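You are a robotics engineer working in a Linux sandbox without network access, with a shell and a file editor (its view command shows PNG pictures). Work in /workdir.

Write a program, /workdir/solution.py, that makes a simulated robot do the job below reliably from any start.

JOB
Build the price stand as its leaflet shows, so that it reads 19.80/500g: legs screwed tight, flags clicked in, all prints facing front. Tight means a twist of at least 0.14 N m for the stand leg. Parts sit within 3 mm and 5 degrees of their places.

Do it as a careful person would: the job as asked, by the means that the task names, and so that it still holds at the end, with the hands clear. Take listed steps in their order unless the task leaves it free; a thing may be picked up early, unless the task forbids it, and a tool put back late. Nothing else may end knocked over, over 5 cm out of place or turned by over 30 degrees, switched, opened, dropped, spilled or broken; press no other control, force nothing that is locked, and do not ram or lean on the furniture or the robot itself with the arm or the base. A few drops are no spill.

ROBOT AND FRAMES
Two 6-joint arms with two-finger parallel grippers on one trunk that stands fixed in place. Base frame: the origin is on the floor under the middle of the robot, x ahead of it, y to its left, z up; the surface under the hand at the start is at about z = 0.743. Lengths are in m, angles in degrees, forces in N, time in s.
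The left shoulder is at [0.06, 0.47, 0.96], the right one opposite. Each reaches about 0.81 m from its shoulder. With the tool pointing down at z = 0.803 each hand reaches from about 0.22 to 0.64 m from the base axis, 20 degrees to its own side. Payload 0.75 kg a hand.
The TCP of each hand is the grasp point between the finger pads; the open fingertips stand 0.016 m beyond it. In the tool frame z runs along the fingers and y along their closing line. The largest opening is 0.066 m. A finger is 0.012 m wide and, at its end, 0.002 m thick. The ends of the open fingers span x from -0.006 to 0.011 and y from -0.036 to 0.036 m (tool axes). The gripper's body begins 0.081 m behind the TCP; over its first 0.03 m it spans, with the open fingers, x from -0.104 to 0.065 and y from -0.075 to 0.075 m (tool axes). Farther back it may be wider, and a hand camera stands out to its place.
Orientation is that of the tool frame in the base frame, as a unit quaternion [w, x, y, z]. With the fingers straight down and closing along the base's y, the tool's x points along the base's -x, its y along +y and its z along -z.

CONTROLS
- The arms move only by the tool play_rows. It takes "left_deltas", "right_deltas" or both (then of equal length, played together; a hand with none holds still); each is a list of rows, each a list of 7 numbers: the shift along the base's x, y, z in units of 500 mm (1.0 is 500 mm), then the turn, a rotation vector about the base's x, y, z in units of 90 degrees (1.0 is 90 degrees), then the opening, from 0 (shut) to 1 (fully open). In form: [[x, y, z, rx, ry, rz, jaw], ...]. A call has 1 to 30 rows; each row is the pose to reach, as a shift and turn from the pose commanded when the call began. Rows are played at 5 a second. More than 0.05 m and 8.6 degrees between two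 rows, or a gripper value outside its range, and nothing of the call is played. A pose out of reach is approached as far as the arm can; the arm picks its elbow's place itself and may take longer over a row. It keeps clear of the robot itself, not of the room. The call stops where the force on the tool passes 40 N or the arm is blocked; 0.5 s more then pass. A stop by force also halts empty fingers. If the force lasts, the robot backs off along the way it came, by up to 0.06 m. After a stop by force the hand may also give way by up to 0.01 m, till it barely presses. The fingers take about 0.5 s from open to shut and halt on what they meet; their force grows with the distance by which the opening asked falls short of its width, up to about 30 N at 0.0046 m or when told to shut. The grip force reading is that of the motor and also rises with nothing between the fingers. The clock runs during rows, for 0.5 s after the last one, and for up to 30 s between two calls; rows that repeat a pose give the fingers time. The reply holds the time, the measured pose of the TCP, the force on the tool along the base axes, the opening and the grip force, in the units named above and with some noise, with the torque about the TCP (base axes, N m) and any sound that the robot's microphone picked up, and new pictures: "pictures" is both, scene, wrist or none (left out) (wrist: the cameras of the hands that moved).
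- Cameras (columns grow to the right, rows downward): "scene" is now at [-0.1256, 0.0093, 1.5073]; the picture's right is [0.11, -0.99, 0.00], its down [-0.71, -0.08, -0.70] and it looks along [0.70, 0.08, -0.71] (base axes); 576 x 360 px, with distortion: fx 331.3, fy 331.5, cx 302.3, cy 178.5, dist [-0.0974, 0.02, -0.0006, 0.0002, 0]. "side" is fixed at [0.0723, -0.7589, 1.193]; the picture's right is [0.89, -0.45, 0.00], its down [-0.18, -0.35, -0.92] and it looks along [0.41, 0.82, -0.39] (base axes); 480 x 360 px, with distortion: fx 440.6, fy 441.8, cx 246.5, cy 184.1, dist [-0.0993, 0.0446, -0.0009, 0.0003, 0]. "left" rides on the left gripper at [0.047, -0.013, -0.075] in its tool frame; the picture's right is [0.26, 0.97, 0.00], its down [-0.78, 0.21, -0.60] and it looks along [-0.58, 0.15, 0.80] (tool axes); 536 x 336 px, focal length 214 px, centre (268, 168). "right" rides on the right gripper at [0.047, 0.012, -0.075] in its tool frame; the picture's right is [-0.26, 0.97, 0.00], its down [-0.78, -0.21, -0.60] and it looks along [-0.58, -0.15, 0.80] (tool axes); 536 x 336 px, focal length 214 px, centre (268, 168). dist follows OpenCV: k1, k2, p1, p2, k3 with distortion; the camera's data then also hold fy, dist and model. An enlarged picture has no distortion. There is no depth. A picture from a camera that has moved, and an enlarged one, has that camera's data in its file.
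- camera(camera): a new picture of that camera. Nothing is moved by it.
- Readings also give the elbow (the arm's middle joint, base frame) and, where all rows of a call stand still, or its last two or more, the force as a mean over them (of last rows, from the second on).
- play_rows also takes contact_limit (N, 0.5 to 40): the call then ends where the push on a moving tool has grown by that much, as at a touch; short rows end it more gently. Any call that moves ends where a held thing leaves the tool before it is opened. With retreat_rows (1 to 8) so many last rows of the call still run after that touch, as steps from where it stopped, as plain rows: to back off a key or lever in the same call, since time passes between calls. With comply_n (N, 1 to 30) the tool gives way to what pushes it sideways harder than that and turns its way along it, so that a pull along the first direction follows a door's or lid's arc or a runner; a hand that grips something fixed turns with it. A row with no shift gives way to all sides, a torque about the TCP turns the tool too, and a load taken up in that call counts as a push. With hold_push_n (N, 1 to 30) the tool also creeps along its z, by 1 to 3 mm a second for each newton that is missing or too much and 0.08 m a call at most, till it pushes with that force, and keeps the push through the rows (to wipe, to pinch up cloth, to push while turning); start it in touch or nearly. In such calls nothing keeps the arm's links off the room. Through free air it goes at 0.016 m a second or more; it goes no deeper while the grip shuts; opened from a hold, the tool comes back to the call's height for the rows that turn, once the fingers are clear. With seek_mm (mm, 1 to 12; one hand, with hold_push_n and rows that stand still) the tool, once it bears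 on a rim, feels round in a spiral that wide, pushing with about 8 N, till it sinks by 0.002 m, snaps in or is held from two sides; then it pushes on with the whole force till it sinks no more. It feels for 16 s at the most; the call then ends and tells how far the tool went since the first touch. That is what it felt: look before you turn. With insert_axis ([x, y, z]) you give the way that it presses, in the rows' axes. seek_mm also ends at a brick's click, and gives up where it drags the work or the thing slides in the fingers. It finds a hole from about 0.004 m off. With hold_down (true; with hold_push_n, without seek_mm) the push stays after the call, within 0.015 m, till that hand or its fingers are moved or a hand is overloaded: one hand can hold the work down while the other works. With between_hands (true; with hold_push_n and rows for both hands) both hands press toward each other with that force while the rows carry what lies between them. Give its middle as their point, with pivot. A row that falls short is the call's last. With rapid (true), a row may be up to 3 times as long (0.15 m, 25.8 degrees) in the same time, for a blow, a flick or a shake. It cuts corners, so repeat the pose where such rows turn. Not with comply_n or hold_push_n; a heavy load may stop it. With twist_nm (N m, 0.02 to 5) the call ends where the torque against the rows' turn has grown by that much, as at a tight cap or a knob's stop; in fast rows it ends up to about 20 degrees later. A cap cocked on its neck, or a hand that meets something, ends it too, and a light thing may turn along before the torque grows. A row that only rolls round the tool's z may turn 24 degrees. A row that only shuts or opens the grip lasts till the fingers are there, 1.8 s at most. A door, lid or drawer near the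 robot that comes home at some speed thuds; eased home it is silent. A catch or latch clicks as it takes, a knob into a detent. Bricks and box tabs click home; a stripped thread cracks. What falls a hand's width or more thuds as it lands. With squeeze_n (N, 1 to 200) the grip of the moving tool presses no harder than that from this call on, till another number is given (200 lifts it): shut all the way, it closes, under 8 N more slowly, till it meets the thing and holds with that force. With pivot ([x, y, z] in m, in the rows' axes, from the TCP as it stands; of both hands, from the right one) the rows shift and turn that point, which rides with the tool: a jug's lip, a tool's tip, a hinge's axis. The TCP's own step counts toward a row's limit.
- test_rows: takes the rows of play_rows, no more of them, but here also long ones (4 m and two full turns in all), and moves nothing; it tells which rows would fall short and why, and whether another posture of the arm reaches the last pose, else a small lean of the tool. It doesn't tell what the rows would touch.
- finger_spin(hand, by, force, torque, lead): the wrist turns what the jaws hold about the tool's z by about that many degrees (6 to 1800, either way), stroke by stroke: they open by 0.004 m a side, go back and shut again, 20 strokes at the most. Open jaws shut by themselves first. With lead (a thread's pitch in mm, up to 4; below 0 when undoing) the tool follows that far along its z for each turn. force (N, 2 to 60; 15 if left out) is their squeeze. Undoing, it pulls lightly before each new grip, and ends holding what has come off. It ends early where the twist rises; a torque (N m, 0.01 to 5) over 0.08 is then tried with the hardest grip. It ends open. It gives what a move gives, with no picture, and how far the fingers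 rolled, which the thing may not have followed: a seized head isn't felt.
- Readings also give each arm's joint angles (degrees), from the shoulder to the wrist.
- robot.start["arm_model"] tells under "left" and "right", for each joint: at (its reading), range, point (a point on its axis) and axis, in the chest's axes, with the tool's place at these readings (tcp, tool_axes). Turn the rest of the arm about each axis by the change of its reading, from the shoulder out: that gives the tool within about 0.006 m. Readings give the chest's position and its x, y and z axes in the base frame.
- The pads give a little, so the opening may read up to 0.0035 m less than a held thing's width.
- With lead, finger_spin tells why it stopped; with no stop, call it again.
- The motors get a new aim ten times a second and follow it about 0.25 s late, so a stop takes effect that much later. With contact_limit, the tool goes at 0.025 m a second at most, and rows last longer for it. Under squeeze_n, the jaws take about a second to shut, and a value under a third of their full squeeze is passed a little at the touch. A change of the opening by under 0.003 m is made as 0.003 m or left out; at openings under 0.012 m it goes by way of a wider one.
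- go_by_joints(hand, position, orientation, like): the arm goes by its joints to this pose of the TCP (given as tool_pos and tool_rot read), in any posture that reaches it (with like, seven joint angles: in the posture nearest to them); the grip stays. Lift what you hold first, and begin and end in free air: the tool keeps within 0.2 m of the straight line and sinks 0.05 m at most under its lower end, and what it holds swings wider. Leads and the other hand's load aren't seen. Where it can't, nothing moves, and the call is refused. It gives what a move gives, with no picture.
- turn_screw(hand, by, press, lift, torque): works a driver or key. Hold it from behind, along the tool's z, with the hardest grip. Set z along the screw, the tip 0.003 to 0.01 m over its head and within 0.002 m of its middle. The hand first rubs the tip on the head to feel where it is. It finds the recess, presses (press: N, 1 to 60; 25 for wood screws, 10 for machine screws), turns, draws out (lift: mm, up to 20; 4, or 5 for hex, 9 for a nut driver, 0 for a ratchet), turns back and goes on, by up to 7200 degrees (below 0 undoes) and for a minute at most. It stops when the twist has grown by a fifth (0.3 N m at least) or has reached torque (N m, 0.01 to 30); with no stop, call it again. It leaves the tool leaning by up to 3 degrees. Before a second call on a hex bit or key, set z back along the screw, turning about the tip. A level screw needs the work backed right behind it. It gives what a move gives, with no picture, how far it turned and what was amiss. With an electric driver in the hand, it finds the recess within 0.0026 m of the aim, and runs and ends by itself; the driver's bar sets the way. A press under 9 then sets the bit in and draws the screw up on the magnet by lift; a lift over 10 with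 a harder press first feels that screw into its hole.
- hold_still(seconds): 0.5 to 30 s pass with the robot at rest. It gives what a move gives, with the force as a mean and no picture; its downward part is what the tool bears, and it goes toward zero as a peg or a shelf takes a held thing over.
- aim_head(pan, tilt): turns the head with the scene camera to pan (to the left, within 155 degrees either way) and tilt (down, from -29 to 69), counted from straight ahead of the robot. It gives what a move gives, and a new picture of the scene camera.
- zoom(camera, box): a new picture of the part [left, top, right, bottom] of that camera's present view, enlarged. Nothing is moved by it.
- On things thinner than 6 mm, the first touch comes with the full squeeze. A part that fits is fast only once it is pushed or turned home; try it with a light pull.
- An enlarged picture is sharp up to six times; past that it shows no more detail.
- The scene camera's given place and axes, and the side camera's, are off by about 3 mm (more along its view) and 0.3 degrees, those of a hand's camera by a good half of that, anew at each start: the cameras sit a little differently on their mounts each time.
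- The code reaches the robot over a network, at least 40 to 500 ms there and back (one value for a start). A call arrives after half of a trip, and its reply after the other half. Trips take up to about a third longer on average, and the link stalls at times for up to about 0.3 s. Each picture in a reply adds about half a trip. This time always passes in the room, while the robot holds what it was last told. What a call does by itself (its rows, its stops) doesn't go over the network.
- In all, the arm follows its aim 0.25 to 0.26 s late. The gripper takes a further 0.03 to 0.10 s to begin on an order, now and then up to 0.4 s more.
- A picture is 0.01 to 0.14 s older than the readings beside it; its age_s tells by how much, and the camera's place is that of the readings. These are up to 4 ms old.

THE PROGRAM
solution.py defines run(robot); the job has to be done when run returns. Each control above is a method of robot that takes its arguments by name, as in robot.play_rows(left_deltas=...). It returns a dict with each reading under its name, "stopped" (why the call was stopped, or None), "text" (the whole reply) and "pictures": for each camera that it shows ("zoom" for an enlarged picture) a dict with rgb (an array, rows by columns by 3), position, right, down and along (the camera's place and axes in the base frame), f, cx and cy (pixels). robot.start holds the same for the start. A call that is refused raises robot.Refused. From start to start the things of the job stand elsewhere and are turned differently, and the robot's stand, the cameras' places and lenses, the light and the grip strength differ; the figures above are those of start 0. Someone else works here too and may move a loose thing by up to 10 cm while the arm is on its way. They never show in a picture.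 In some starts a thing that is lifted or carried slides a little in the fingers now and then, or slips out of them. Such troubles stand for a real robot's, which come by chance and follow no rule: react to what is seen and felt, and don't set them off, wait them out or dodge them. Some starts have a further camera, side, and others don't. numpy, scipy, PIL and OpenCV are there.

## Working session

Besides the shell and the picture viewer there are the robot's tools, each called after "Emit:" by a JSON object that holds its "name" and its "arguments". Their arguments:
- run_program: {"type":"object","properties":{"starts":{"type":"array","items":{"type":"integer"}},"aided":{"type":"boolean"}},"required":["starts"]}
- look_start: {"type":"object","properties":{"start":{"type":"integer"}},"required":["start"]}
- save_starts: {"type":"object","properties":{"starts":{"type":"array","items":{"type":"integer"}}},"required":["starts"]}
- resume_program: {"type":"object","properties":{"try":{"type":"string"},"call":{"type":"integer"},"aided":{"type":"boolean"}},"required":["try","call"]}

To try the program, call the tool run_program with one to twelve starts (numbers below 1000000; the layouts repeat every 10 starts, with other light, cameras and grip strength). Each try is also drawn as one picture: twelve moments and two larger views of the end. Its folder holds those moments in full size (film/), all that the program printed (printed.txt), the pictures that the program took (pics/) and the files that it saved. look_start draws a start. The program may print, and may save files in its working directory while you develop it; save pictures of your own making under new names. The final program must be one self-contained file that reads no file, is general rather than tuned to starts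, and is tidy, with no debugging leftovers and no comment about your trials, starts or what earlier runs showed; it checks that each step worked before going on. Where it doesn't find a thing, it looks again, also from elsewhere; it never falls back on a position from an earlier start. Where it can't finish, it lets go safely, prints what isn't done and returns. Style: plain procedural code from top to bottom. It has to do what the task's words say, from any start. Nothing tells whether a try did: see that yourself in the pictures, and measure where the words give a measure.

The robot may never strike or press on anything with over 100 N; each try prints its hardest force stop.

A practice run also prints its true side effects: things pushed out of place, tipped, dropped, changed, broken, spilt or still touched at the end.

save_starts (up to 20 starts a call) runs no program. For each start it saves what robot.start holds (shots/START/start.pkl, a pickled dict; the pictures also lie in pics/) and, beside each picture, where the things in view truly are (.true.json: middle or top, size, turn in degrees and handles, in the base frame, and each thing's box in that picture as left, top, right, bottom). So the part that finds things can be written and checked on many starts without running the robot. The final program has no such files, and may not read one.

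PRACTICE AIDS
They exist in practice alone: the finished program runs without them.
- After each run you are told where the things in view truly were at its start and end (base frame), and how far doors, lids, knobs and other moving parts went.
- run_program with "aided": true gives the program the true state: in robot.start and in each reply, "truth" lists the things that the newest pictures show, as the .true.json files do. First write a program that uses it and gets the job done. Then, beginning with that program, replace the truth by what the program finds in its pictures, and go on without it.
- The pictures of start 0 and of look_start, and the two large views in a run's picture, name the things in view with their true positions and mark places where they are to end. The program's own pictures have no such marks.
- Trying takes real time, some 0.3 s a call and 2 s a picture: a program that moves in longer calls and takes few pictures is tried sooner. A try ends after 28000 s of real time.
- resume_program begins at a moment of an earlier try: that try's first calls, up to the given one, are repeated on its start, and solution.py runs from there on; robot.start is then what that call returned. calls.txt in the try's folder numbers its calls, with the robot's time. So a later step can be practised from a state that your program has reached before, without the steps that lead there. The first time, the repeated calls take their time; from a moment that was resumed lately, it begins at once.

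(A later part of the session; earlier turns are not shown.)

```bash
cd /workdir && cat src/p3.py src/p4.py
```

```text
# ---------------------------------------------------------------------------- room and reach

def gaps(middles, radii, boxes):
    """For each set of balls, its least distance from the boxes, up to 30 mm."""
    points = middles.reshape(-1, 3)
    radius = np.tile(radii, len(middles))
    low, high = (points.T - radius - 30).copy(), (points.T + radius + 30).copy()
    least = np.full(len(points), 30.0)
    outer = low.min(1), high.max(1)
    for T, half in boxes:
        centre, reach = -T[:3, 3] @ T[:3, :3], half @ np.abs(T[:3, :3])
        a, b = centre - reach, centre + reach
        if (a < outer[1]).all() and (b > outer[0]).all():
            k = np.flatnonzero((low[2] < b[2]) & (low[1] < b[1]) & (high[1] > a[1])
                               & (low[0] < b[0]) & (high[0] > a[0]))
            beyond = np.maximum(np.abs(apply(T, points[k])) - half, 0)
            least[k] = np.minimum(least[k], np.sqrt((beyond ** 2).sum(1)) - radius[k])
    return least.reshape(len(middles), -1).min(1)


def obstacles(without=()):
    return (solids(without) + placed_boxes(np.eye(4), SURROUNDINGS)
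            + placed_boxes(where("base"), DECK))


def part_balls(shape):
    """Balls that cover a shape, for carrying it."""
    balls = []
    for box in shape["boxes"]:
        low, high = box[::2], box[1::2]
        r = max((high - low).min() / 2, (high - low).max() / 30)
        grid = [np.linspace(a + r, b - r, int((b - a) / (1.6 * r)) + 1) if b - a > 2.1 * r
                else [(a + b) / 2] for a, b in zip(low, high)]
        balls += [(x, y, z, 1.2 * r) for x in grid[0] for y in grid[1] for z in grid[2]]
    return np.array(balls)


def tool_balls(hand, opening, load=None):
    """The balls of a hand with a margin round its body, and those of what it carries."""
    balls = hand_balls(hand, opening)
    balls[:, 3] += np.clip((-balls[:, 2] - 20) / 20, 0, 3)
    if load:
        carried = part_balls(shape_of(load))
        carried[:, :3] = apply(nodes[load]["T"], carried[:, :3])
        balls = np.vstack([balls, carried])
    return balls


def clearance(hand, q, balls, boxes, other_arm=True):
    middles, radii = arm_balls(true_links(hand, q), balls)
    least = gaps(middles, radii, boxes)
    if other_arm:
        others, sizes = robot_balls([OTHER[hand]])
        big, near = radii > 5, sizes > 5
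        near &= (np.abs(others - middles.mean((0, 1))) < np.ptp(middles, axis=(0, 1)) + 150).all(1)
        for other, size in zip(others[near], sizes[near]):
            apart = np.linalg.norm(middles[:, big] - other, axis=2) - radii[big] - size - 10
            least = np.minimum(least, apart.min(1))
    return least


def joints_at(hand, T):
    """The joint readings at which the hand truly has this pose."""
    return joints_for(hand, inv(where("base")) @ T) - joint_error(hand)


def tool_at(hand, q):
    return true_links(hand, q)[6]


def stretch(hand, a, b, balls, boxes):
    """Postures along a straight way in joint space, with their travel and clearance."""
    span = np.linalg.norm(balls[:, :2], axis=1).max()
    count = int(np.abs(b - a) @ (600, 600, 450, 220, 260, span) / 7) + 2
    q = np.linspace(a, b, count)
    tips = apply(links(hand, q)[6], [(0, 0, 30), (-100, 0, -110), (0, 70, -85), (0, -70, -85)])
    travel = np.r_[0, np.cumsum(np.linalg.norm(np.diff(tips, axis=0), axis=2).max(1))]
    return q, travel, clearance(hand, q, balls, boxes)


def postures_near(hand, q, count, spread):
    """Random postures that hold the hand higher and nearer to its shoulder."""
    T = tool_at(hand, q)
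    inward = unit((apply(where("base"), shoulder(hand)) - T[:3, 3]) * (1, 1, 0))
    shifts = rng.uniform(15, 230 / (1 + 2 * spread), (count, 1)) * (
        EZ + inward * rng.uniform(0, 1, (count, 1)) ** 2
        + rng.normal(0, 0.25 + spread, (count, 3)) * (1, 1, 0.3))
    leans = rng.normal(0, 8 * DEG * spread, (count, 3))
    postures = joints_at(hand, twist(np.c_[shifts, leans], T[:3, 3]) @ T)
    return postures[joint_room(postures) > -3 * DEG]


def route(hand, goal, balls, boxes):
    """A free way to a posture as a list of stretches, or None. Ways branch out from both ends
    till they can be joined; the room that they must keep grows with the distance from the ends."""
    def free(a, b, first, last):
        q, travel, room = stretch(hand, a, b, balls, boxes)
        need = np.minimum(first + 0.1 * travel, last + 0.1 * (travel[-1] - travel))
        return (q, room, travel[-1]) if (room >= np.minimum(need, margin)).all() else None

    ends = np.array([arms[hand]["q"], goal])
    trees = [[dict(q=q, need=room - 1.5, ways=[], length=0)]
             for q, room in zip(ends, clearance(hand, ends, balls, boxes))]
    for count, spread, margin in ((0, 0, 14), (12, 0, 14), (40, 0, 14), (60, 1, 12), (60, 1, 9),
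                                  (60, 0.5, 6)):
        for tree in trees:
            highest = sorted(tree, key=lambda node: -tool_at(hand, node["q"])[2, 3])
            stems = tree[:1] + highest[:3] * bool(spread)
            for stem in stems:
                for q in postures_near(hand, stem["q"], count // len(stems), spread):
                    way = free(stem["q"], q, stem["need"], 30)
                    if way:
                        tree.append(dict(q=q, need=stem["need"] + 0.1 * way[2],
                                         ways=stem["ways"] + [way], length=stem["length"] + way[2]))
        pairs = sorted(((a, b) for a in trees[0] for b in trees[1]),
                       key=lambda pair: pair[0]["length"] + pair[1]["length"])
        for a, b in pairs[::1 + len(pairs) // 60]:
            across = free(a["q"], b["q"], a["need"], b["need"])
            if across:
                back = [(q[::-1], room[::-1]) for q, room, _ in b["ways"][::-1]]
                return [way[:2] for way in a["ways"] + [across]] + back
    return None


# ---------------------------------------------------------------------------- moving
# The servos are soft and have friction, so each command leads its posture by the expected
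# sag and drag, and a move ends with the command where the joints do not creep.

SAG = np.array([0, -0.162, -0.15, -0.7, -0.05, -1.8]) * DEG
DRAG = np.array([0.15, 0.2, 0.25, 0.12, 0.1, 0.1]) * DEG
LOAD_DRAG = np.array([0, 0.085, 0.03, 0, 0, 0]) * DEG
STIFFNESS = np.array([43, 265, 227, 10, 37, 10.4])


def command_for(hand, q, direction=0.0, force=np.zeros(3)):
    """The commanded tool pose that holds a posture, drags it along or pushes with a force."""
    frames = links(hand, q)
    torque = weight_torques(hand, frames)
    push = joint_torques(hand, frames, [(5, frames[6][:3, 3], force @ where("base")[:3, :3])])
    drag = DRAG + LOAD_DRAG * np.abs(torque)
    return links(hand, q + SAG * torque + direction * drag + push / STIFFNESS)[6]


def stance(hand):
    """The posture that a hand was last sent to, or after a touch the one that it reads."""
    return arms[hand]["q"] if arms[hand]["aim"] is None else arms[hand]["aim"]


def commands_along(hand, postures, force=np.zeros(3)):
    direction, commands = np.zeros(6), []
    for before, q in zip([stance(hand), *postures], postures):
        direction = np.clip(direction + (q - before) / (0.05 * DEG), -1, 1)
        commands.append(command_for(hand, q, direction, force))
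    return commands


def take_command(hand):
    """Gives a hand a known command where it stands; after a stop the command is not known."""
    robot, arm = state["robot"], arms[hand]
    arm["command"] = T = command_for(hand, stance(hand))
    orientation = np.roll(Rotation.from_matrix(T[:3, :3]).as_quat(), 1)
    try:
        note(robot.go_by_joints(hand=hand, position=(T[:3, 3] / 1000).tolist(),
                                orientation=orientation.tolist(),
                                like=list(state["reply"][hand + "_joint angles"])))
    except robot.Refused:
        pass


def send(commands, **options):
    """Plays each hand's commanded poses as rows. Returns why the robot stopped, or None."""
    for hand in commands:
        if arms[hand]["command"] is None:
            take_command(hand)
    hands, queue = list(commands), list(np.stack(list(commands.values()), 1))
    while queue:
        rows, first = [], np.array([arms[hand]["command"] for hand in hands])
        last = first
        while queue and len(rows) < 30 and angle(inv(first) @ last).max() < 150 * DEG:
            d = np.array([between(A, B, A[:3, 3]) for A, B in zip(last, queue[0])])
            part = (np.linalg.norm(d.reshape(-1, 2, 3), axis=2) / (48, 8.3 * DEG)).max()
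            last = queue.pop(0) if part <= 1 else twist(d / np.ceil(part), last[:, :3, 3]) @ last
            rows.append([np.r_[between(A, B, A[:3, 3]) / np.repeat([500, 90 * DEG], 3),
                               arms[hand]["jaw"] / FULL_OPENING].tolist()
                         for hand, A, B in zip(hands, first, last)])
        deltas = {hand + "_deltas": list(own) for hand, own in zip(hands, zip(*rows))}
        reply = note(state["robot"].play_rows(**deltas, pictures="none", **options))
        for hand, T in zip(hands, last):
            arms[hand]["command"] = T
        if reply["stopped"] or "out of reach" in reply["text"]:
            for hand in HANDS:
                arms[hand].update(command=None, aim=None)
            state["knocks"] += "force on the tool" in reply["text"] or "blocked" in reply["text"]
            return reply["stopped"] or "out of reach"
    return None


def follow(hand, postures, free=True):
    """Goes through postures, one a row, and comes to rest. Free means that nothing is touched."""
    commands = commands_along(hand, postures)
    stopped = send({hand: commands + commands[-1:] * 3 + [command_for(hand, postures[-1])]})
    arms[hand]["aim"] = postures[-1] if free and not stopped else None
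    return not stopped


def travel(hand, T):
    """Moves a hand to a pose by a free way, slowly where room is scarce."""
    arm, goal = arms[hand], joints_at(hand, T)
    if joint_room(goal) < -3 * DEG:
        return False
    balls = tool_balls(hand, arm["opening"] if arm["held"] else arm["jaw"], arm["held"])
    boxes = obstacles([arm["held"]])
    ways = route(hand, goal, balls, boxes)
    if ways is None and clearance(hand, arm["q"][None], balls, boxes)[0] < 2:
        slide(hand, up(LIFT) @ where(hand))
        ways = route(hand, goal, balls, boxes)
    if ways is None:
        return False
    postures = []
    for q, room in ways:
        T = links(hand, q)[6]
        shift = np.linalg.norm(np.diff(T[:, :3, 3], axis=0), axis=1)
        pace = np.clip(room[1:] * 1.5 - 3, 8, 42)
        rows = np.r_[0, np.cumsum(np.maximum(shift / pace, angle(inv(T[:-1]) @ T[1:]) / (7 * DEG)))]
        part = np.interp(np.linspace(0, rows[-1], int(rows[-1]) + 2)[1:], rows, np.linspace(0, 1, len(q)))
        postures += list(q[0] + part[:, None] * (q[-1] - q[0]))
    arm["trim"] = np.zeros(6)
    return follow(hand, np.array(postures))


def trimmed(hand, T):
    """The postures to send a hand to, so that it truly comes to these poses."""
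    return joints_at(hand, twist(arms[hand]["trim"], T[..., :3, 3]) @ T)


def slide(hand, T, pace=6.0, free=True, hop=0.0):
    """Moves a hand straight to a pose, allowing for how far it has fallen short of late.
    With a hop it rises on the way, so that it arrives from above."""
    arm, here, start = arms[hand], where(hand), tool_at(hand, stance(hand))
    if arm["aim"] is not None:
        miss = np.clip(between(here, start, here[:3, 3]), -6 * LOOSE, 6 * LOOSE)
        arm["trim"] = 0.4 * arm["trim"] + 0.6 * miss
    d = between(start, twist(arm["trim"], T[:3, 3]) @ T, start[:3, 3])
    length = max(np.linalg.norm(d[:3]), np.linalg.norm(d[3:]) / (0.8 * DEG)) + 4 * hop
    share = np.linspace(0, 1, int(length / pace) + 2)[1:]
    way = up(hop * np.sin(np.pi * share)) @ twist(np.outer(share, d), start[:3, 3]) @ start
    postures = joints_at(hand, way)
    return joint_room(postures).min() > -5 * DEG and follow(hand, postures, free)


def miss_of(hand, T):
    return np.linalg.norm(where(hand)[:3, 3] - T[:3, 3])


def set_jaw(hand, opening):
    arms[hand]["jaw"] = float(np.clip(opening, 0, FULL_OPENING))
    send({hand: [command_for(hand, stance(hand))] * 3})


def park(hand):
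    """Takes a hand to its own side, out of the other's way and of the head's view."""
    spot = where("base") @ pose((270, 430 * SIDE[hand], 1090)) @ turn(EY, 180 * DEG)
    return miss_of(hand, spot) < 20 or travel(hand, spot)


def make_room(hand):
    if not arms[OTHER[hand]]["held"]:
        park(OTHER[hand])


# ---------------------------------------------------------------------------- choosing grasps

LIFT, BACK_OFF, FINGER_GAP, HELD_LEEWAY = 35.0, 45.0, 4.5, 2.5
SKEWS = {"leg": (), "rail": (10, 18), "card": (3, 5, 7, 10)}
EASY_SKEW = {"rail": 10, "card": 4}
HOLDER_DEPTH = {"card": 17.0, "star": PIN_LENGTH, "round": PIN_LENGTH}


def grasp_table(kind):
    """All grasps of a kind of part, as tool poses in its frame with their width and cost."""
    if kind.startswith("tile"):
        width = float(kind[4:])
        grips = [(EX, 10, (0, 0, 18), 2, 0), (EX, 10, (0, 0, 0), 4, 2),
                 (EY, width, (0, 0, 17), 3, 0.3), (EY, width, (0, 0, 17), 0, 0.8),
                 (EY, width, (0, 0, 0), 3, 0.6), (EY, width, (0, 0, 0), 0, 1.1),
                 (EY, width, (0, 0, -17), 3, 3), (EY, width, (0, 0, -17), 0, 3.5),
                 (EZ, 56, (0, 0, 0), 3, 1.5), (EZ, 56, (0, 0, 0), 0, 2)]
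    elif kind == "leg":
        grips = [(EY, 18, (0, 0, 35), 5, 0)]
    elif kind == "rail":
        grips = [(EX, 38, (0, y, 24), 3, abs(y) / 6) for y in (0, -15, 15, -30, 30)]
    elif kind == "card":
        spots = [(0, 111)] + [(s * y, z) for s in (-1, 1)
                              for y, z in ((25, 111), (50, 111), (80, 111), (80, 80))]
        grips = [(EX, 5, (0, y, z), 2, abs(y) / 30) for y, z in spots]
    else:
        grips = [(EX, 5, (0, 0, 118), 5, 0)]
    poses, widths, costs = [], [], []
    for axis, width, point, depth, cost in grips:
        for z in rot(np.outer(np.arange(0, 360, 10) * DEG, axis)) @ np.roll(axis, 1):
            for y in (axis, -axis):
                R = np.c_[np.cross(y, z), y, z]
                poses.append(pose(point + depth * z - R @ FINGERTIP, R))
                widths.append(width)
                costs.append(cost)
    poses = np.array(poses)
    own = placed_boxes(np.eye(4), SHAPES[kind]["boxes"])
    keep = gaps(apply(poses, PALM_BALLS[:, :3]), PALM_BALLS[:, 3], own) > 4
    return dict(kind=kind, T=poses[keep], width=np.array(widths)[keep], cost=np.array(costs)[keep],
                leeway=np.zeros(keep.sum()))


GRASPS = {kind: grasp_table(kind) for kind in SHAPES if kind not in ("board", "foot")}


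def alike(kind, T):
    """The poses that make no difference to a part's job: a leg may be turned about its axis."""
    if kind != "leg":
        return T[None]
    level = np.arctan2(-T[2, 0], T[2, 1]) + np.pi / 2 if abs(T[2, 2]) < 0.7 else 0
    return T @ turn(EZ, level + np.arange(0, 360, 15 if abs(T[2, 2]) > 0.7 else 180) * DEG)


def stance_costs(hand, T, widths, leeway, boxes):
    """What it costs to come to these tool poses open and to rise from them; inf if it cannot.
    The leeway, in mm and degrees, is how far a pose may eat into the margins."""
    cost = np.full(len(T), np.inf)
    k = np.flatnonzero(T[:, 2, 2] < 0.2 + DEG * leeway)
    if len(k) == 0:
        return cost
    q = joints_at(hand, np.stack([T[k], T[k] @ up(-BACK_OFF / 3), T[k] @ up(-BACK_OFF),
                                  up(LIFT) @ T[k]]))
    room = joint_room(q).min(0)
    fine = (room > -DEG * leeway[k]) & (np.nan_to_num(np.ptp(q, axis=0).max(1), nan=9) < 40 * DEG)
    k, q, room = k[fine], q[:, fine], room[fine]
    for width in np.unique(widths[k]):
        balls = tool_balls(hand, min(width + 2 * FINGER_GAP, FULL_OPENING))
        i = np.flatnonzero(widths[k] == width)
        gap = np.full(len(i), 30.0)
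        for stage in q:
            if len(i):
                gap = np.minimum(gap, clearance(hand, stage[i], balls, boxes, False))
                fine = gap > 0.3 - leeway[k[i]]
                i, gap = i[fine], gap[fine]
        tilt = np.arccos(np.clip(-T[k[i], 2, 2], -1, 1))
        cost[k[i]] = (3 * np.maximum(1 - gap / 7, 0) ** 2 + (tilt / (70 * DEG)) ** 2
                      + 1.5 * np.maximum(1 - room[i] / (20 * DEG), 0) ** 2)
    return cost


def grasp_costs(table, T, boxes, wanted=None, skews=()):
    """Cost and tool pose of each hand's grasps of a part at pose T. A skewed grasp meets the
    part at an angle, and the part swings square as it is lifted."""
    kind, skews = table["kind"], np.r_[0, skews, np.negative(skews)]
    strain = (skews / EASY_SKEW.get(kind, 7)) ** 2
    leans = twist(np.outer(skews * DEG, np.r_[0, 0, 0, EX]), FINGERTIP - 4 * EZ)
    cost = np.full((2, len(table["T"])), np.inf)
    tools, squares = np.zeros((2,) + cost.shape + (4, 4))
    for h, hand in enumerate(HANDS):
        k = np.arange(cost.shape[1]) if wanted is None else np.flatnonzero(wanted[h])
        if len(k):
            square = alike(kind, T)[None] @ table["T"][k, None]
            options = (square[:, :, None] @ leans).reshape(len(k), -1, 4, 4)
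            widths, leeway = (np.repeat(table[key][k], options.shape[1]) for key in ("width", "leeway"))
            costs = stance_costs(hand, options.reshape(-1, 4, 4), widths, leeway, boxes)
            costs = (costs.reshape(len(k), -1, len(skews)) + strain).reshape(len(k), -1)
            best, each = costs.argmin(1), np.arange(len(k))
            cost[h, k] = costs[each, best] + table["cost"][k] / 2
            tools[h, k], squares[h, k] = options[each, best], square[each, best // len(skews)]
    return cost, tools, squares


def resting_poses(kind):
    """The ways a part can be set down on the origin."""
    if kind.startswith("tile"):
        ways = [(up(28), 30), (up(5) @ turn(EY, 90 * DEG), 45), (up(5) @ turn(EY, -90 * DEG), 45)]
    elif kind == "leg":
        ways = [(np.eye(4), 360), (pose((-30, 0, 13.9)) @ turn(EY, 96.6 * DEG), 45)]
    elif kind == "rail":
        ways = [(np.eye(4), 15)]
    else:
        ways = []
    return [turn(EZ, a * DEG) @ T for T, step in ways for a in range(0, 360, step)]


def set_down_places(name, boxes):
    """Poses in a holder or on the free part of the board, where a part can wait."""
    kind = parts[name]["kind"]
    if kind in HOLDER_DEPTH:
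        others = solids(["board", name])
        return [T for parent, T in seats(kind) if parent == "board" and (
            T[0, 0] > 0.99 or kind != "card") and overlap(kind, T, others) < 0]
    raised = [(T, half) for T, half in boxes if inv(T)[2, 3] + half @ np.abs(T[:3, 2]) > 1]
    grid = np.array([(x, y, 6.0) for x in range(-135, 121, 15) for y in range(-170, 171, 10)])
    free = np.minimum(gaps(grid[:, None], np.array([25.0]), raised) + 25, 48)
    spots, (count, spacing) = [], (200, 14) if kind == "rail" else (12, 65)
    for k in np.argsort(-free + 0.03 * grid[:, 0]):
        if free[k] > 24 and all(np.linalg.norm(grid[k] - spot) > spacing for spot in spots):
            spots.append(grid[k])
    poses = np.array([pose(spot * (1, 1, 0)) @ T for spot in spots[:count] for T in resting_poses(kind)])
    if len(poses) == 0:
        return []
    balls = part_balls(SHAPES[kind])
    middles = apply(poses, balls[:, :3])
    return list(poses[(gaps(middles, balls[:, 3], raised) > 6)
                      & (middles[:, :, 0].min(1) > -153)])


def first_grasps(name, boxes):
    """The grasps that a part can be taken by now, or the one that it is held by."""
    table = GRASPS[parts[name]["kind"]]
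    if held(name):
        hand, grip = parent_of(name), inv(nodes[name]["T"])
        table = dict(table, T=np.vstack([[grip], table["T"]]), cost=np.r_[3, table["cost"]],
                     width=np.r_[parts[name]["width"], table["width"]],
                     leeway=np.r_[HELD_LEEWAY, table["leeway"]])
        costs = np.full((2, len(table["T"])), np.inf)
        costs[HANDS.index(hand), 0] = 0
        return table, costs, *np.tile(where(hand), (2,) + costs.shape + (1, 1))
    free = np.outer([not arms[hand]["held"] for hand in HANDS], np.ones(len(table["T"])))
    sunk = overlap(table["kind"], where(name), solids([name])) > 4
    skews = SKEWS.get(table["kind"], (3, 6) if sunk else (5, 10))
    return table, *grasp_costs(table, where(name), boxes, free, skews)


def plan(name, goal, without=(), keep_free=None):
    """The first step of the cheapest way to bring a part to its goal, with at most three
    set-downs; None if there is no way. With boxes to keep free, the step is a set-down."""
    boxes = obstacles([name, *without])
    table, taking, tools, squares = first_grasps(name, boxes)
    for hand, tool in parts[name]["failed grasps"]:
        h = HANDS.index(hand)
        taking[h] += 4 * (angle(inv(tool) @ tools[h]) < 25 * DEG) * (not held(name))
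    if not np.isfinite(taking.min()):
        return None

    def penalty(T):
        return 6 * sum(np.abs(apply(T, EX * 20) - apply(old, EX * 20)).max() < 12
                       for old in parts[name]["failed places"]) * held(name)

    boxes += keep_free or []
    giving = 2 * grasp_costs(table, goal, boxes)[0]
    total = taking + giving + (np.inf if keep_free else penalty(goal))
    target = [goal] * taking.size
    if total.min() > 9 + 6 * held(name):
        places = set_down_places(name, boxes)
        wanted = np.isfinite(taking) | np.isfinite(giving)
        costs = [grasp_costs(table, T, boxes, wanted)[0] for T in places]
        onward = np.array([5 + (cost + giving).min() for cost in costs])
        if places and min(total.min(), (np.min(costs + taking, (1, 2)) + onward).min()) > 20:
            costs = [grasp_costs(table, T, boxes)[0] for T in places]
            for _ in range(2):
                via = np.min(costs + onward[:, None, None], 0)
                onward = np.minimum(onward, 5 + np.min(costs + via, (1, 2)))
        for T, cost, rest in zip(places, costs, onward):
            own = taking + cost + penalty(T) + (min(rest, 40) if keep_free or held(name) else rest)
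            target = [T if better else old for better, old in zip((own < total).ravel(), target)]
            total = np.minimum(own, total)
    if not np.isfinite(total.min()):
        return None
    h, k = np.unravel_index(total.argmin(), total.shape)
    return dict(hand=HANDS[h], tool=tools[h, k], square=squares[h, k], width=table["width"][k],
                cost=total.min(), target=target[total.argmin()], final=target[total.argmin()] is goal)
```

```bash
cd /workdir && cat src/p6.py
```

```text
# ---------------------------------------------------------------------------- looking round

SEARCH_ORDER = (["card"], ["star"], ["round"], ["rail"], ["foot"], ["tile44", "tile30", "tile16"], ["leg"])
VANTAGES = (((0, 170, 0), ((-0.1, 0.1, 1), (-0.4, 0.3, 1))),
            ((0, -170, 0), ((-0.1, -0.1, 1), (-0.4, -0.3, 1))),
            ((190, 0, 0), ((0.1, 0.3, 1), (0, 0.6, 1), (0, 0, 1), (-0.2, 0.9, 1))),
            ((190, 0, 0), ((0.1, -0.3, 1), (0, -0.6, 1), (-0.2, -0.9, 1))),
            ((0, 0, 0), ((0.3, 0.5, 1), (0.3, -0.5, 1), (0, 0.7, 1), (0, -0.7, 1))),
            ((-120, 0, 0), ((0.3, 0, 1), (0, 0, 1))),
            ((100, 290, 0), ((0, 0, 1), (-0.3, 0, 1))), ((100, -290, 0), ((0, 0, 1), (-0.3, 0, 1))))


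def round_about(point, radius):
    return point + radius * np.vstack([np.eye(3), -np.eye(3)])


def look(camera, points, most=6.0, last=None):
    return track_all(snap(camera, box_round(camera, points, most)), last)


def inspect(name, hand):
    """Looks at a part with the head and a hand. False if they show that it is not there."""
    points = round_about(middle(name), shape_of(name)["radius"] + 12)
    looks = [look(camera, points, 4, name) for camera in ("scene", hand + " camera")]
    return max((supports[name] for supports in looks if name in supports), default=1) > 0.55


def aim_head(point):
    """Turns the head to a point that is given in the robot's base frame."""
    way = point - 1000 * np.array(state["lens"]["scene"]["position"])
    reply = note(state["robot"].aim_head(pan=float(np.arctan2(way[1], way[0]) / DEG),
                                         tilt=float(np.arctan2(-way[2], np.hypot(*way[:2])) / DEG)))
    note_fixed_camera("scene", reply["pictures"]["scene"])


def find_board(near):
    """Looks for the board round a point of the base frame and ties the robot's base to it."""
    before = where("base")
    add_node("base", "board", np.eye(4))
    aim_head(near)
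    view = snap("scene", (0, 0) + state["lens"]["scene"]["rgb"].shape[1::-1])
    edges = SHAPES["board"]["edges"]
    edges = edges[(edges[:, 8] > 0.9) & (edges[:, 2] < 13)][::30]

    def score(d, cov):
        T = pose(d[:, :3], rot(d[:, 3:]))
        on, along = (project(view, apply(T, edges[:, :3] + k * edges[:, 3:6]))[0] for k in (0, 1))
        return edge_agreement(view, on, unit(along - on), 2.0 if cov is None else 1.0).mean(1)

    grid = np.meshgrid(np.arange(-135, 180, 9), np.arange(-270, 270, 9), 0, 0, 0, np.arange(-15, 16, 2.5))
    grid = np.reshape(grid, (6, -1)).T * LOOSE + np.r_[near, 0, 0, 0]
    scores = np.concatenate([score(d, None) for d in np.array_split(grid, 20)])
    cov = np.diag((LOOSE * (6, 6, 6, 0, 0, 1.2)) ** 2)
    tries = np.array([search(score, grid[k], cov, 4, 100) for k in np.argsort(-scores)[:12]])
    d = tries[score(tries, cov).argmax()]
    add_node("base", "board", inv(pose(d[:3], rot(d[3:]))))
    loosen("base", LOOSE * (8, 8, 4, 0.05, 0.05, 1), np.eye(4))
    view["balls"] = robot_balls()
    fit = track(view, "board")
    if not fit or fit["support"] < 0.6:
        nodes["base"]["T"] = before
        return False
    for x in (-90, 90):
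        for y in (-140, 140):
            track(snap("scene", box_round("scene", round_about(np.array([x, y, 0]), 130))), "board")
    return True


def look_from(point, directions, distance=290):
    """Takes a free hand's camera to where it sees a point clear of its fingers."""
    options, boxes = [], obstacles()
    for hand in (hand for hand in HANDS if not arms[hand]["held"]):
        for k, direction in enumerate(unit(np.array(directions, float))):
            across = unit(np.cross(direction, (0.3, 1, 0.1)))
            eye = pose(point + distance * direction, np.c_[across, np.cross(across, direction), -direction])
            eyes = eye @ turn(EZ, np.arange(0, 360, 15) * DEG) @ turn(EX, -14 * DEG)
            tools = eyes @ inv(nodes[hand + " camera"]["T"])
            q = joints_at(hand, tools)
            fine = joint_room(q) > 3 * DEG
            if fine.any():
                room = clearance(hand, q[fine], tool_balls(hand, 10), boxes, False)
                cost = k + np.abs(q[fine] - arms[hand]["q"]).sum(1) / 8 - SIDE[hand] * point[1] / 200
                options += [(c, hand, T) for c, T, r in zip(cost, tools[fine], room) if r > 25]
    for _, hand, T in sorted(options, key=lambda option: option[0])[:4]:
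        make_room(hand)
        arms[hand]["jaw"] = 0.0
        if travel(hand, T):
            return hand + " camera"
    return None


def all_in_place():
    """Looks over the board and its loose parts with the head, and marks those that have gone."""
    view = snap("scene", box_round("scene", WORK_AREA))
    fit = track(view, "board")
    if fit and fit["count"] > 100 and fit["support"] < 0.5:
        state["search"] = True
        return False
    for name in [name for name in parts if known(name) and parent_of(name) == "board"]:
        still = np.diag((0.3 * RESTING) ** 2)
        fit = fit_edges([view], shape_of(name), where(name), middle(name), still, screens(name))
        if fit and fit["support"] < 0.7:
            if look("scene", corners(name), 5, name).get(name, 1) < 0.5:
                lose(name)
    return not state["search"]


def lose(name):
    """Notes that a part is not where it was thought to be, and has to be looked for."""
    if held(name):
        arms[parent_of(name)]["held"] = None
        drop_part(name)
    else:
        parts[name]["lost"] = True
    state["search"] = True


def survey(least=0):
    """Looks for all missing parts: with the head, and then with the hands from other places."""
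    for hand in HANDS:
        park(hand)
    fit = track(snap("scene", box_round("scene", WORK_AREA)), "board")
    if not fit or fit["support"] < 0.6:
        find_board(inv(where("base"))[:3, 3])
    all_in_place()
    views = [("scene", WORK_AREA.mean(0), WORK_AREA)] * any(map(missing, COUNTS))
    for k in range(len(VANTAGES) + 1):
        for camera, point, region in views:
            view = snap(camera, box_round(camera, region))
            track_all(view)
            for kinds in SEARCH_ORDER:
                find_in(view, kinds, point)
        if k == len(VANTAGES) or (k >= least and not any(map(missing, COUNTS))):
            break
        point = np.array(VANTAGES[k][0], float)
        camera = look_from(point, VANTAGES[k][1])
        views = [(camera, point, round_about(point, 170))] * bool(camera)
    state["search"] = False


# ---------------------------------------------------------------------------- taking and putting

def holds(name):
    """Tells whether a part is still between the fingers, and gives it up for lost if not."""
    opening = arms[parent_of(name)]["opening"]
    if opening < max(parts[name]["width"] - 6, 1.5):
        lose(name)
    return name in parts


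def shut_on(name, hand, width, grasp, square):
    """Shuts the fingers. A part that they meet swings from the grasp's angle to the square one."""
    arm, shift = arms[hand], (inv(where(hand)) @ where(name) @ grasp)[:3, 3] * (1, 0, 1)
    set_jaw(hand, 0)
    if not max(width - 4.5, 1.5) < arm["opening"] < width + 6:
        set_jaw(hand, width + 2 * FINGER_GAP + 4)
        lose(name)
        return False
    put_part(name, parts[name]["kind"], where(hand) @ pose(shift) @ inv(square),
             LOOSE * (1.5, 0.6, 1.5, 2, 4, 2), hand, where(hand) @ pose(FINGERTIP))
    parts[name].update({"width": width, "taken at": where(hand)})
    arm.update(held=name, aim=None)
    return True


def grip(name, step, still_right=lambda: True):
    """Brings a hand's fingers round a part, looking on the way, and shuts them on it."""
    hand, arm, start = step["hand"], arms[step["hand"]], where(name)
    grasp, square = inv(start) @ step["tool"], inv(start) @ step["square"]
    parts[name]["failed grasps"].append((hand, step["tool"]))
    make_room(hand)
    arm["jaw"] = min(step["width"] + 2 * FINGER_GAP, FULL_OPENING)
    if not travel(hand, step["tool"] @ up(-BACK_OFF)) or not all_in_place():
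        return False
    for k in range(4):
        if not inspect(name, hand):
            lose(name)
        if not known(name) or not still_right() or angle(inv(start) @ where(name)) > 1:
            break
        tool, balls = where(name) @ grasp, tool_balls(hand, arm["jaw"])
        way = joints_at(hand, tool @ up(-np.array([0.0, 8, 16, 30])))
        if joint_room(way).min() < -3 * DEG or clearance(hand, way, balls, obstacles([name]), False).min() < -1.5:
            break
        if k == 3 or (k == 2 and miss_of(hand, tool) < 1.4):
            if shut_on(name, hand, step["width"], grasp, square):
                return True
            break
        if not slide(hand, tool @ up(-16.0 * (k == 0))):
            break
    slide(hand, step["tool"] @ up(-BACK_OFF), 8)
    return False


def take(name, step, still_right):
    """Grips a part and lifts it; a part that does not come is let go again."""
    hand, parent = step["hand"], parent_of(name)
    if not grip(name, step, still_right):
        return False
    start = where(hand)
    slide(hand, up(LIFT) @ start)
    if not holds(name):
        return False
    if where(hand)[2, 3] < start[2, 3] + LIFT / 2:
        slide(hand, start, free=False)
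        let_go(name, parent)
        return False
    parts[name]["failed grasps"] = []
    inspect(name, hand)
    return True


def best_alike(name, goal):
    """Of the poses that are as good as the goal, the one that suits the holding hand best."""
    hand, options = parent_of(name), alike(parts[name]["kind"], goal)
    widths, leeway = np.outer((parts[name]["width"], HELD_LEEWAY), np.ones(len(options)))
    costs = stance_costs(hand, options @ inv(nodes[name]["T"]), widths, leeway, obstacles([name]))
    return options[costs.argmin()]


def put(name, parent, place, depth):
    """Lowers the held part into its place, which lies so deep under a rim, and lets it go."""
    hand, shape = parent_of(name), shape_of(name)
    parts[name]["failed places"].append(where(parent) @ place)
    place = inv(where(parent)) @ best_alike(name, where(parent) @ place)
    end = shape["corners"][::2]

    def tool(height):
        return where(parent) @ up(height) @ place @ inv(nodes[name]["T"])

    def offset():
        return (apply(inv(where(parent)) @ where(name), end) - apply(place, end)).mean(0)

    def watch():
        if not holds(name):
            return False
        loosen(name, LOOSE * (0.2, 0, 0.2, 0, 0.4, 0), where(hand) @ pose(FINGERTIP))
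        spot = apply(where(parent) @ up(depth) @ place, end)
        points = np.vstack([round_about(spot.mean(0), 35), spot, corners(name)])
        for camera in ("scene", hand + " camera"):
            look(camera, points, 5, name)
        return True

    make_room(hand)
    arrived = travel(hand, tool(depth + 20))
    if not holds(name) or not arrived or not all_in_place() or not watch():
        return False
    for attempt in range(6):
        for k in range(3):
            if not slide(hand, tool(depth + 3), 5, hop=5 * (k + attempt > 0)) or not watch():
                return False
            if np.hypot(*offset()[:2]) < (0.9 if depth else 3):
                break
        slide(hand, tool(max(depth - 7, -2)), 2.5, free=False)
        if depth == 0 or not holds(name) or offset()[2] < depth - 3.5:
            break
        turns = np.arange(18) * np.pi / 4
        radii = np.r_[np.linspace(0.5, 2 + attempt / 3, 16), 1, 0]
        ring = pose(np.c_[radii * np.cos(turns), radii * np.sin(turns), 0 * radii]) @ tool(depth - 5)
        postures = trimmed(hand, ring)
        if joint_room(postures).min() > -4 * DEG:
            follow(hand, postures, free=False)
        if parent != "board":
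            loosen("foot", RESTING * 0.5)
        if not holds(name) or offset()[2] < depth - 3:
            break
    else:
        slide(hand, tool(depth + 20))
        return False
    if name in parts and depth > 4:
        slide(hand, tool(-3), 3, free=False)
    if name not in parts or not watch():
        slide(hand, where(hand) @ up(-BACK_OFF), 8)
        return False
    if offset()[2] > max(depth - 4, 4):
        slide(hand, tool(depth + 20))
        return False
    parts[name]["failed places"] = []
    let_go(name, parent)
    return True


def let_go(name, parent):
    """Stops pushing, opens the fingers and backs off; then looks whether the part has stayed."""
    hand, arm = parent_of(name), arms[parent_of(name)]
    send({hand: [command_for(hand, stance(hand))]})
    hang(name, parent)
    loosen(name, LOOSE * (0.6, 0.6, 1.5, 1.2, 1.2, 1.5))
    loosen(name, ROCKING * 0.7, heel(name))
    arm["held"] = None
    set_jaw(hand, parts[name]["width"] + 2 * FINGER_GAP + 12 * (name == "card"))
    slide(hand, where(hand) @ up(-BACK_OFF), 8)
    if not inspect(name, hand):
        lose(name)


def put_back(name):
    """For want of a better place, lets a part go where it was taken, or else right below."""
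    hand, tool = parent_of(name), parts[name]["taken at"]
    make_room(hand)
    if not travel(hand, up(LIFT) @ tool):
        ends, others = corners(name), [other for other in parts if other != name and not held(other)]
        points = np.vstack([ends, (ends[:, None] + ends).reshape(-1, 3) / 2])
        tool = up((terrain(points, others) - points[:, 2]).max()) @ where(hand)
    if holds(name):
        slide(hand, tool, 4, free=False)
        let_go(name, "board")


# ---------------------------------------------------------------------------- screwing
# The twist that is read includes the wrist's own friction, so it has to lie well over the
# 0.14 N m asked for. A leg is run down by its shaft; its wide flange lets the fingers twist harder.

TIGHT_TWIST, SCREW_PUSH, SCREW_GAP = 0.24, 4.0, 12.0
SHAFT, FLANGE = dict(height=38, width=18, step=7.5), dict(height=11, width=28, step=2.5)


def stroke_options(name, axis, hold):
    """The longest clockwise stroke about a leg: its hand and tool poses about the leg's axis."""
    boxes, best = obstacles([name]), (0, None, None)
    yaws = turn(EZ, -np.arange(0, 720, hold["step"]) * DEG)
    for hand in HANDS:
        balls = tool_balls(hand, hold["width"] + SCREW_GAP)
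        for tilt in (0, -7, 7, -14, 14, -22, 22, -30, 30):
            tools = yaws @ up(hold["height"]) @ turn(EY, (180 + tilt) * DEG) @ pose(-FINGERTIP + 5 * EZ)
            q = joints_at(hand, axis @ tools)
            fine = joint_room(q) > 2 * DEG
            if fine.any():
                fine[fine] = clearance(hand, q[fine], balls, boxes, False) > 2.5
            first = 0
            for k in range(1, len(q)):
                if not (fine[k] and fine[k - 1] and np.abs(q[k] - q[k - 1]).max() < 15 * DEG):
                    first = k
                worth = min(k - first, 32) / (1 + abs(tilt) / 12)
                if worth > best[0] and k - first > 8:
                    best = (worth, hand, tools[first:k + 1])
    return best[1:]


def stroke(hand, tools, **options):
    """Turns a hand through these poses while it pushes down. Tells whether it was stopped."""
    postures = trimmed(hand, tools)
    if joint_room(postures).min() < -4 * DEG:
        return True
    commands = commands_along(hand, postures, -SCREW_PUSH * EZ)
    arms[hand]["aim"] = None
    return bool(send({hand: commands + commands[-1:]}, **options))


def tighten(hand, axis):
    """Turns on by small steps. Returns the greatest twist that the hand has kept up, in N m."""
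    most = 0
    for _ in range(5):
        stroke(hand, (axis @ turn(EZ, -3.5 * DEG) @ inv(axis) @ where(hand))[None])
        replies = [note(state["robot"].hold_still(seconds=0.5)) for _ in range(2)]
        moment = np.mean([reply[hand + "_moment"] for reply in replies], 0)
        most = max(most, -moment @ links(hand, arms[hand]["q"])[6][:3, 2])
        print("twist", most)
        if most > TIGHT_TWIST + 0.02:
            break
    return most


def wind(name, stud, hold):
    """Turns a leg, stroke by stroke, till it sits on the foot. Returns the twist that it bore."""
    def axis():
        return pose(apply(where("foot"), (0, stud, FOOT_TOP + 1)))

    hand, tools = stroke_options(name, axis(), hold)
    if hand is None:
        return 0
    arm, opening, turned, most, seated = arms[hand], hold["width"] + SCREW_GAP, 0, 0, False
    make_room(hand)
    arm["jaw"] = opening
    if not travel(hand, axis() @ tools[0] @ up(-BACK_OFF)) or not all_in_place():
        return 0
    if inspect(name, hand):
        slide(hand, axis() @ tools[0] @ up(-16))
    while not seated and turned < 2200:
        if not inspect(name, hand):
            lose(name)
        if not known(name) or not slide(hand, axis() @ tools[0]):
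            break
        set_jaw(hand, 0)
        if not -5 < arm["opening"] - hold["width"] < 3:
            set_jaw(hand, opening)
            lose(name)
            break
        stopped = stroke(hand, axis() @ tools[1:], twist_nm=0.09)
        most = tighten(hand, axis()) if stopped else 0
        k = angle(inv(axis() @ tools) @ where(hand)).argmin()
        turned += max(k * hold["step"], 150)
        set_jaw(hand, opening)
        loosen(name, LOOSE * (0.1, 0.1, 1.2, 0.3, 0.3, 0))
        loosen("foot", RESTING * 1.5)
        if stopped:
            inspect(name, hand)
        height = nodes[name]["T"][2, 3] - FOOT_TOP
        print(name, "stroke", k, len(tools), arm["opening"], height, most)
        seated = most > 0.11 and height < 2.2
        postures = trimmed(hand, axis() @ tools[k::-1])
        if not seated and (joint_room(postures).min() < -4 * DEG or not follow(hand, postures)):
            break
    slide(hand, where(hand) @ up(-BACK_OFF - 15), 8)
    return most * seated


def screw(name, stud):
    return any(known(name) and wind(name, stud, hold) > TIGHT_TWIST for hold in (SHAFT, FLANGE, FLANGE))


# ---------------------------------------------------------------------------- clicking the flags in

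def click_flags():
    """Pushes both flags down at once, since a push on one end alone would tip the rail."""
    flags = dict(zip(HANDS, ("star", "round") if where("rail")[1, 1] > 0 else ("round", "star")))
    knocks, pushed = state["knocks"], False
    for h, (hand, name) in enumerate(flags.items()):
        upright = pose((0, PLACES[name][1][1, 3], nodes[name]["T"][2, 3]))
        costs, tools, _ = grasp_costs(GRASPS[name], where("rail") @ upright, obstacles([name]))
        tool = tools[h, costs[h].argmin()]
        grasp = inv(where("rail") @ upright) @ tool
        step = dict(hand=hand, tool=where(name) @ grasp, square=where(name) @ grasp, width=5.0)
        if not np.isfinite(costs[h].min()) or not grip(name, step):
            break
        slide(hand, where("rail") @ upright @ inv(nodes[name]["T"]), 3, free=False)
    else:
        postures, pushed = {hand: arms[hand]["q"] for hand in HANDS}, True
        for force in range(6, 63, 4):
            if (state["snaps"] < 2 or force < 20) and state["knocks"] < knocks + 2:
                send({hand: [command_for(hand, q, 0, -force * EZ)] * 2 for hand, q in postures.items()})
                print("push", force, state["snaps"], [(inv(where("rail")) @ where(n))[2, 3] for n in flags.values()])
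        send({hand: [command_for(hand, arms[hand]["q"])] * 2 for hand in HANDS})
    for hand in HANDS:
        if arms[hand]["held"]:
            let_go(arms[hand]["held"], "rail")
    down = all(known(name) and nodes[name]["T"][2, 3] < RAIL_TOP + 1 for name in flags.values())
    return pushed and (state["snaps"] >= 2 or down)


# ---------------------------------------------------------------------------- standing the card upright

MOST_LEAN = 1.6


def card_lean():
    """How far the card's middle is off the middle of its slot."""
    return abs(apply(inv(where("rail")), middle("card"))[0] - SLOT_X)


def straighten_card():
    """The card can lean in its slot. Fingers that nearly shut round its top stand it upright."""
    place = PLACES["card"][1]
    costs, tools, _ = grasp_costs(GRASPS["card"], where("rail") @ place, obstacles(["card"]))
    h, k = np.unravel_index(costs.argmin(), costs.shape)
    hand, grasp = HANDS[h], inv(where("rail")) @ tools[h, k]
    make_room(hand)
    arms[hand]["jaw"] = 32.0
    if not np.isfinite(costs[h, k]) or not travel(hand, tools[h, k] @ up(-BACK_OFF)):
        return
    if all(inspect("card", hand) and slide(hand, where("rail") @ grasp @ up(-back)) for back in (22, 0)):
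        for opening in (16, 11, 6.5, 16, 32):
            set_jaw(hand, opening)
        loosen("card", ROCKING, heel("card"))
    slide(hand, where("rail") @ grasp @ up(-BACK_OFF), 8)
```

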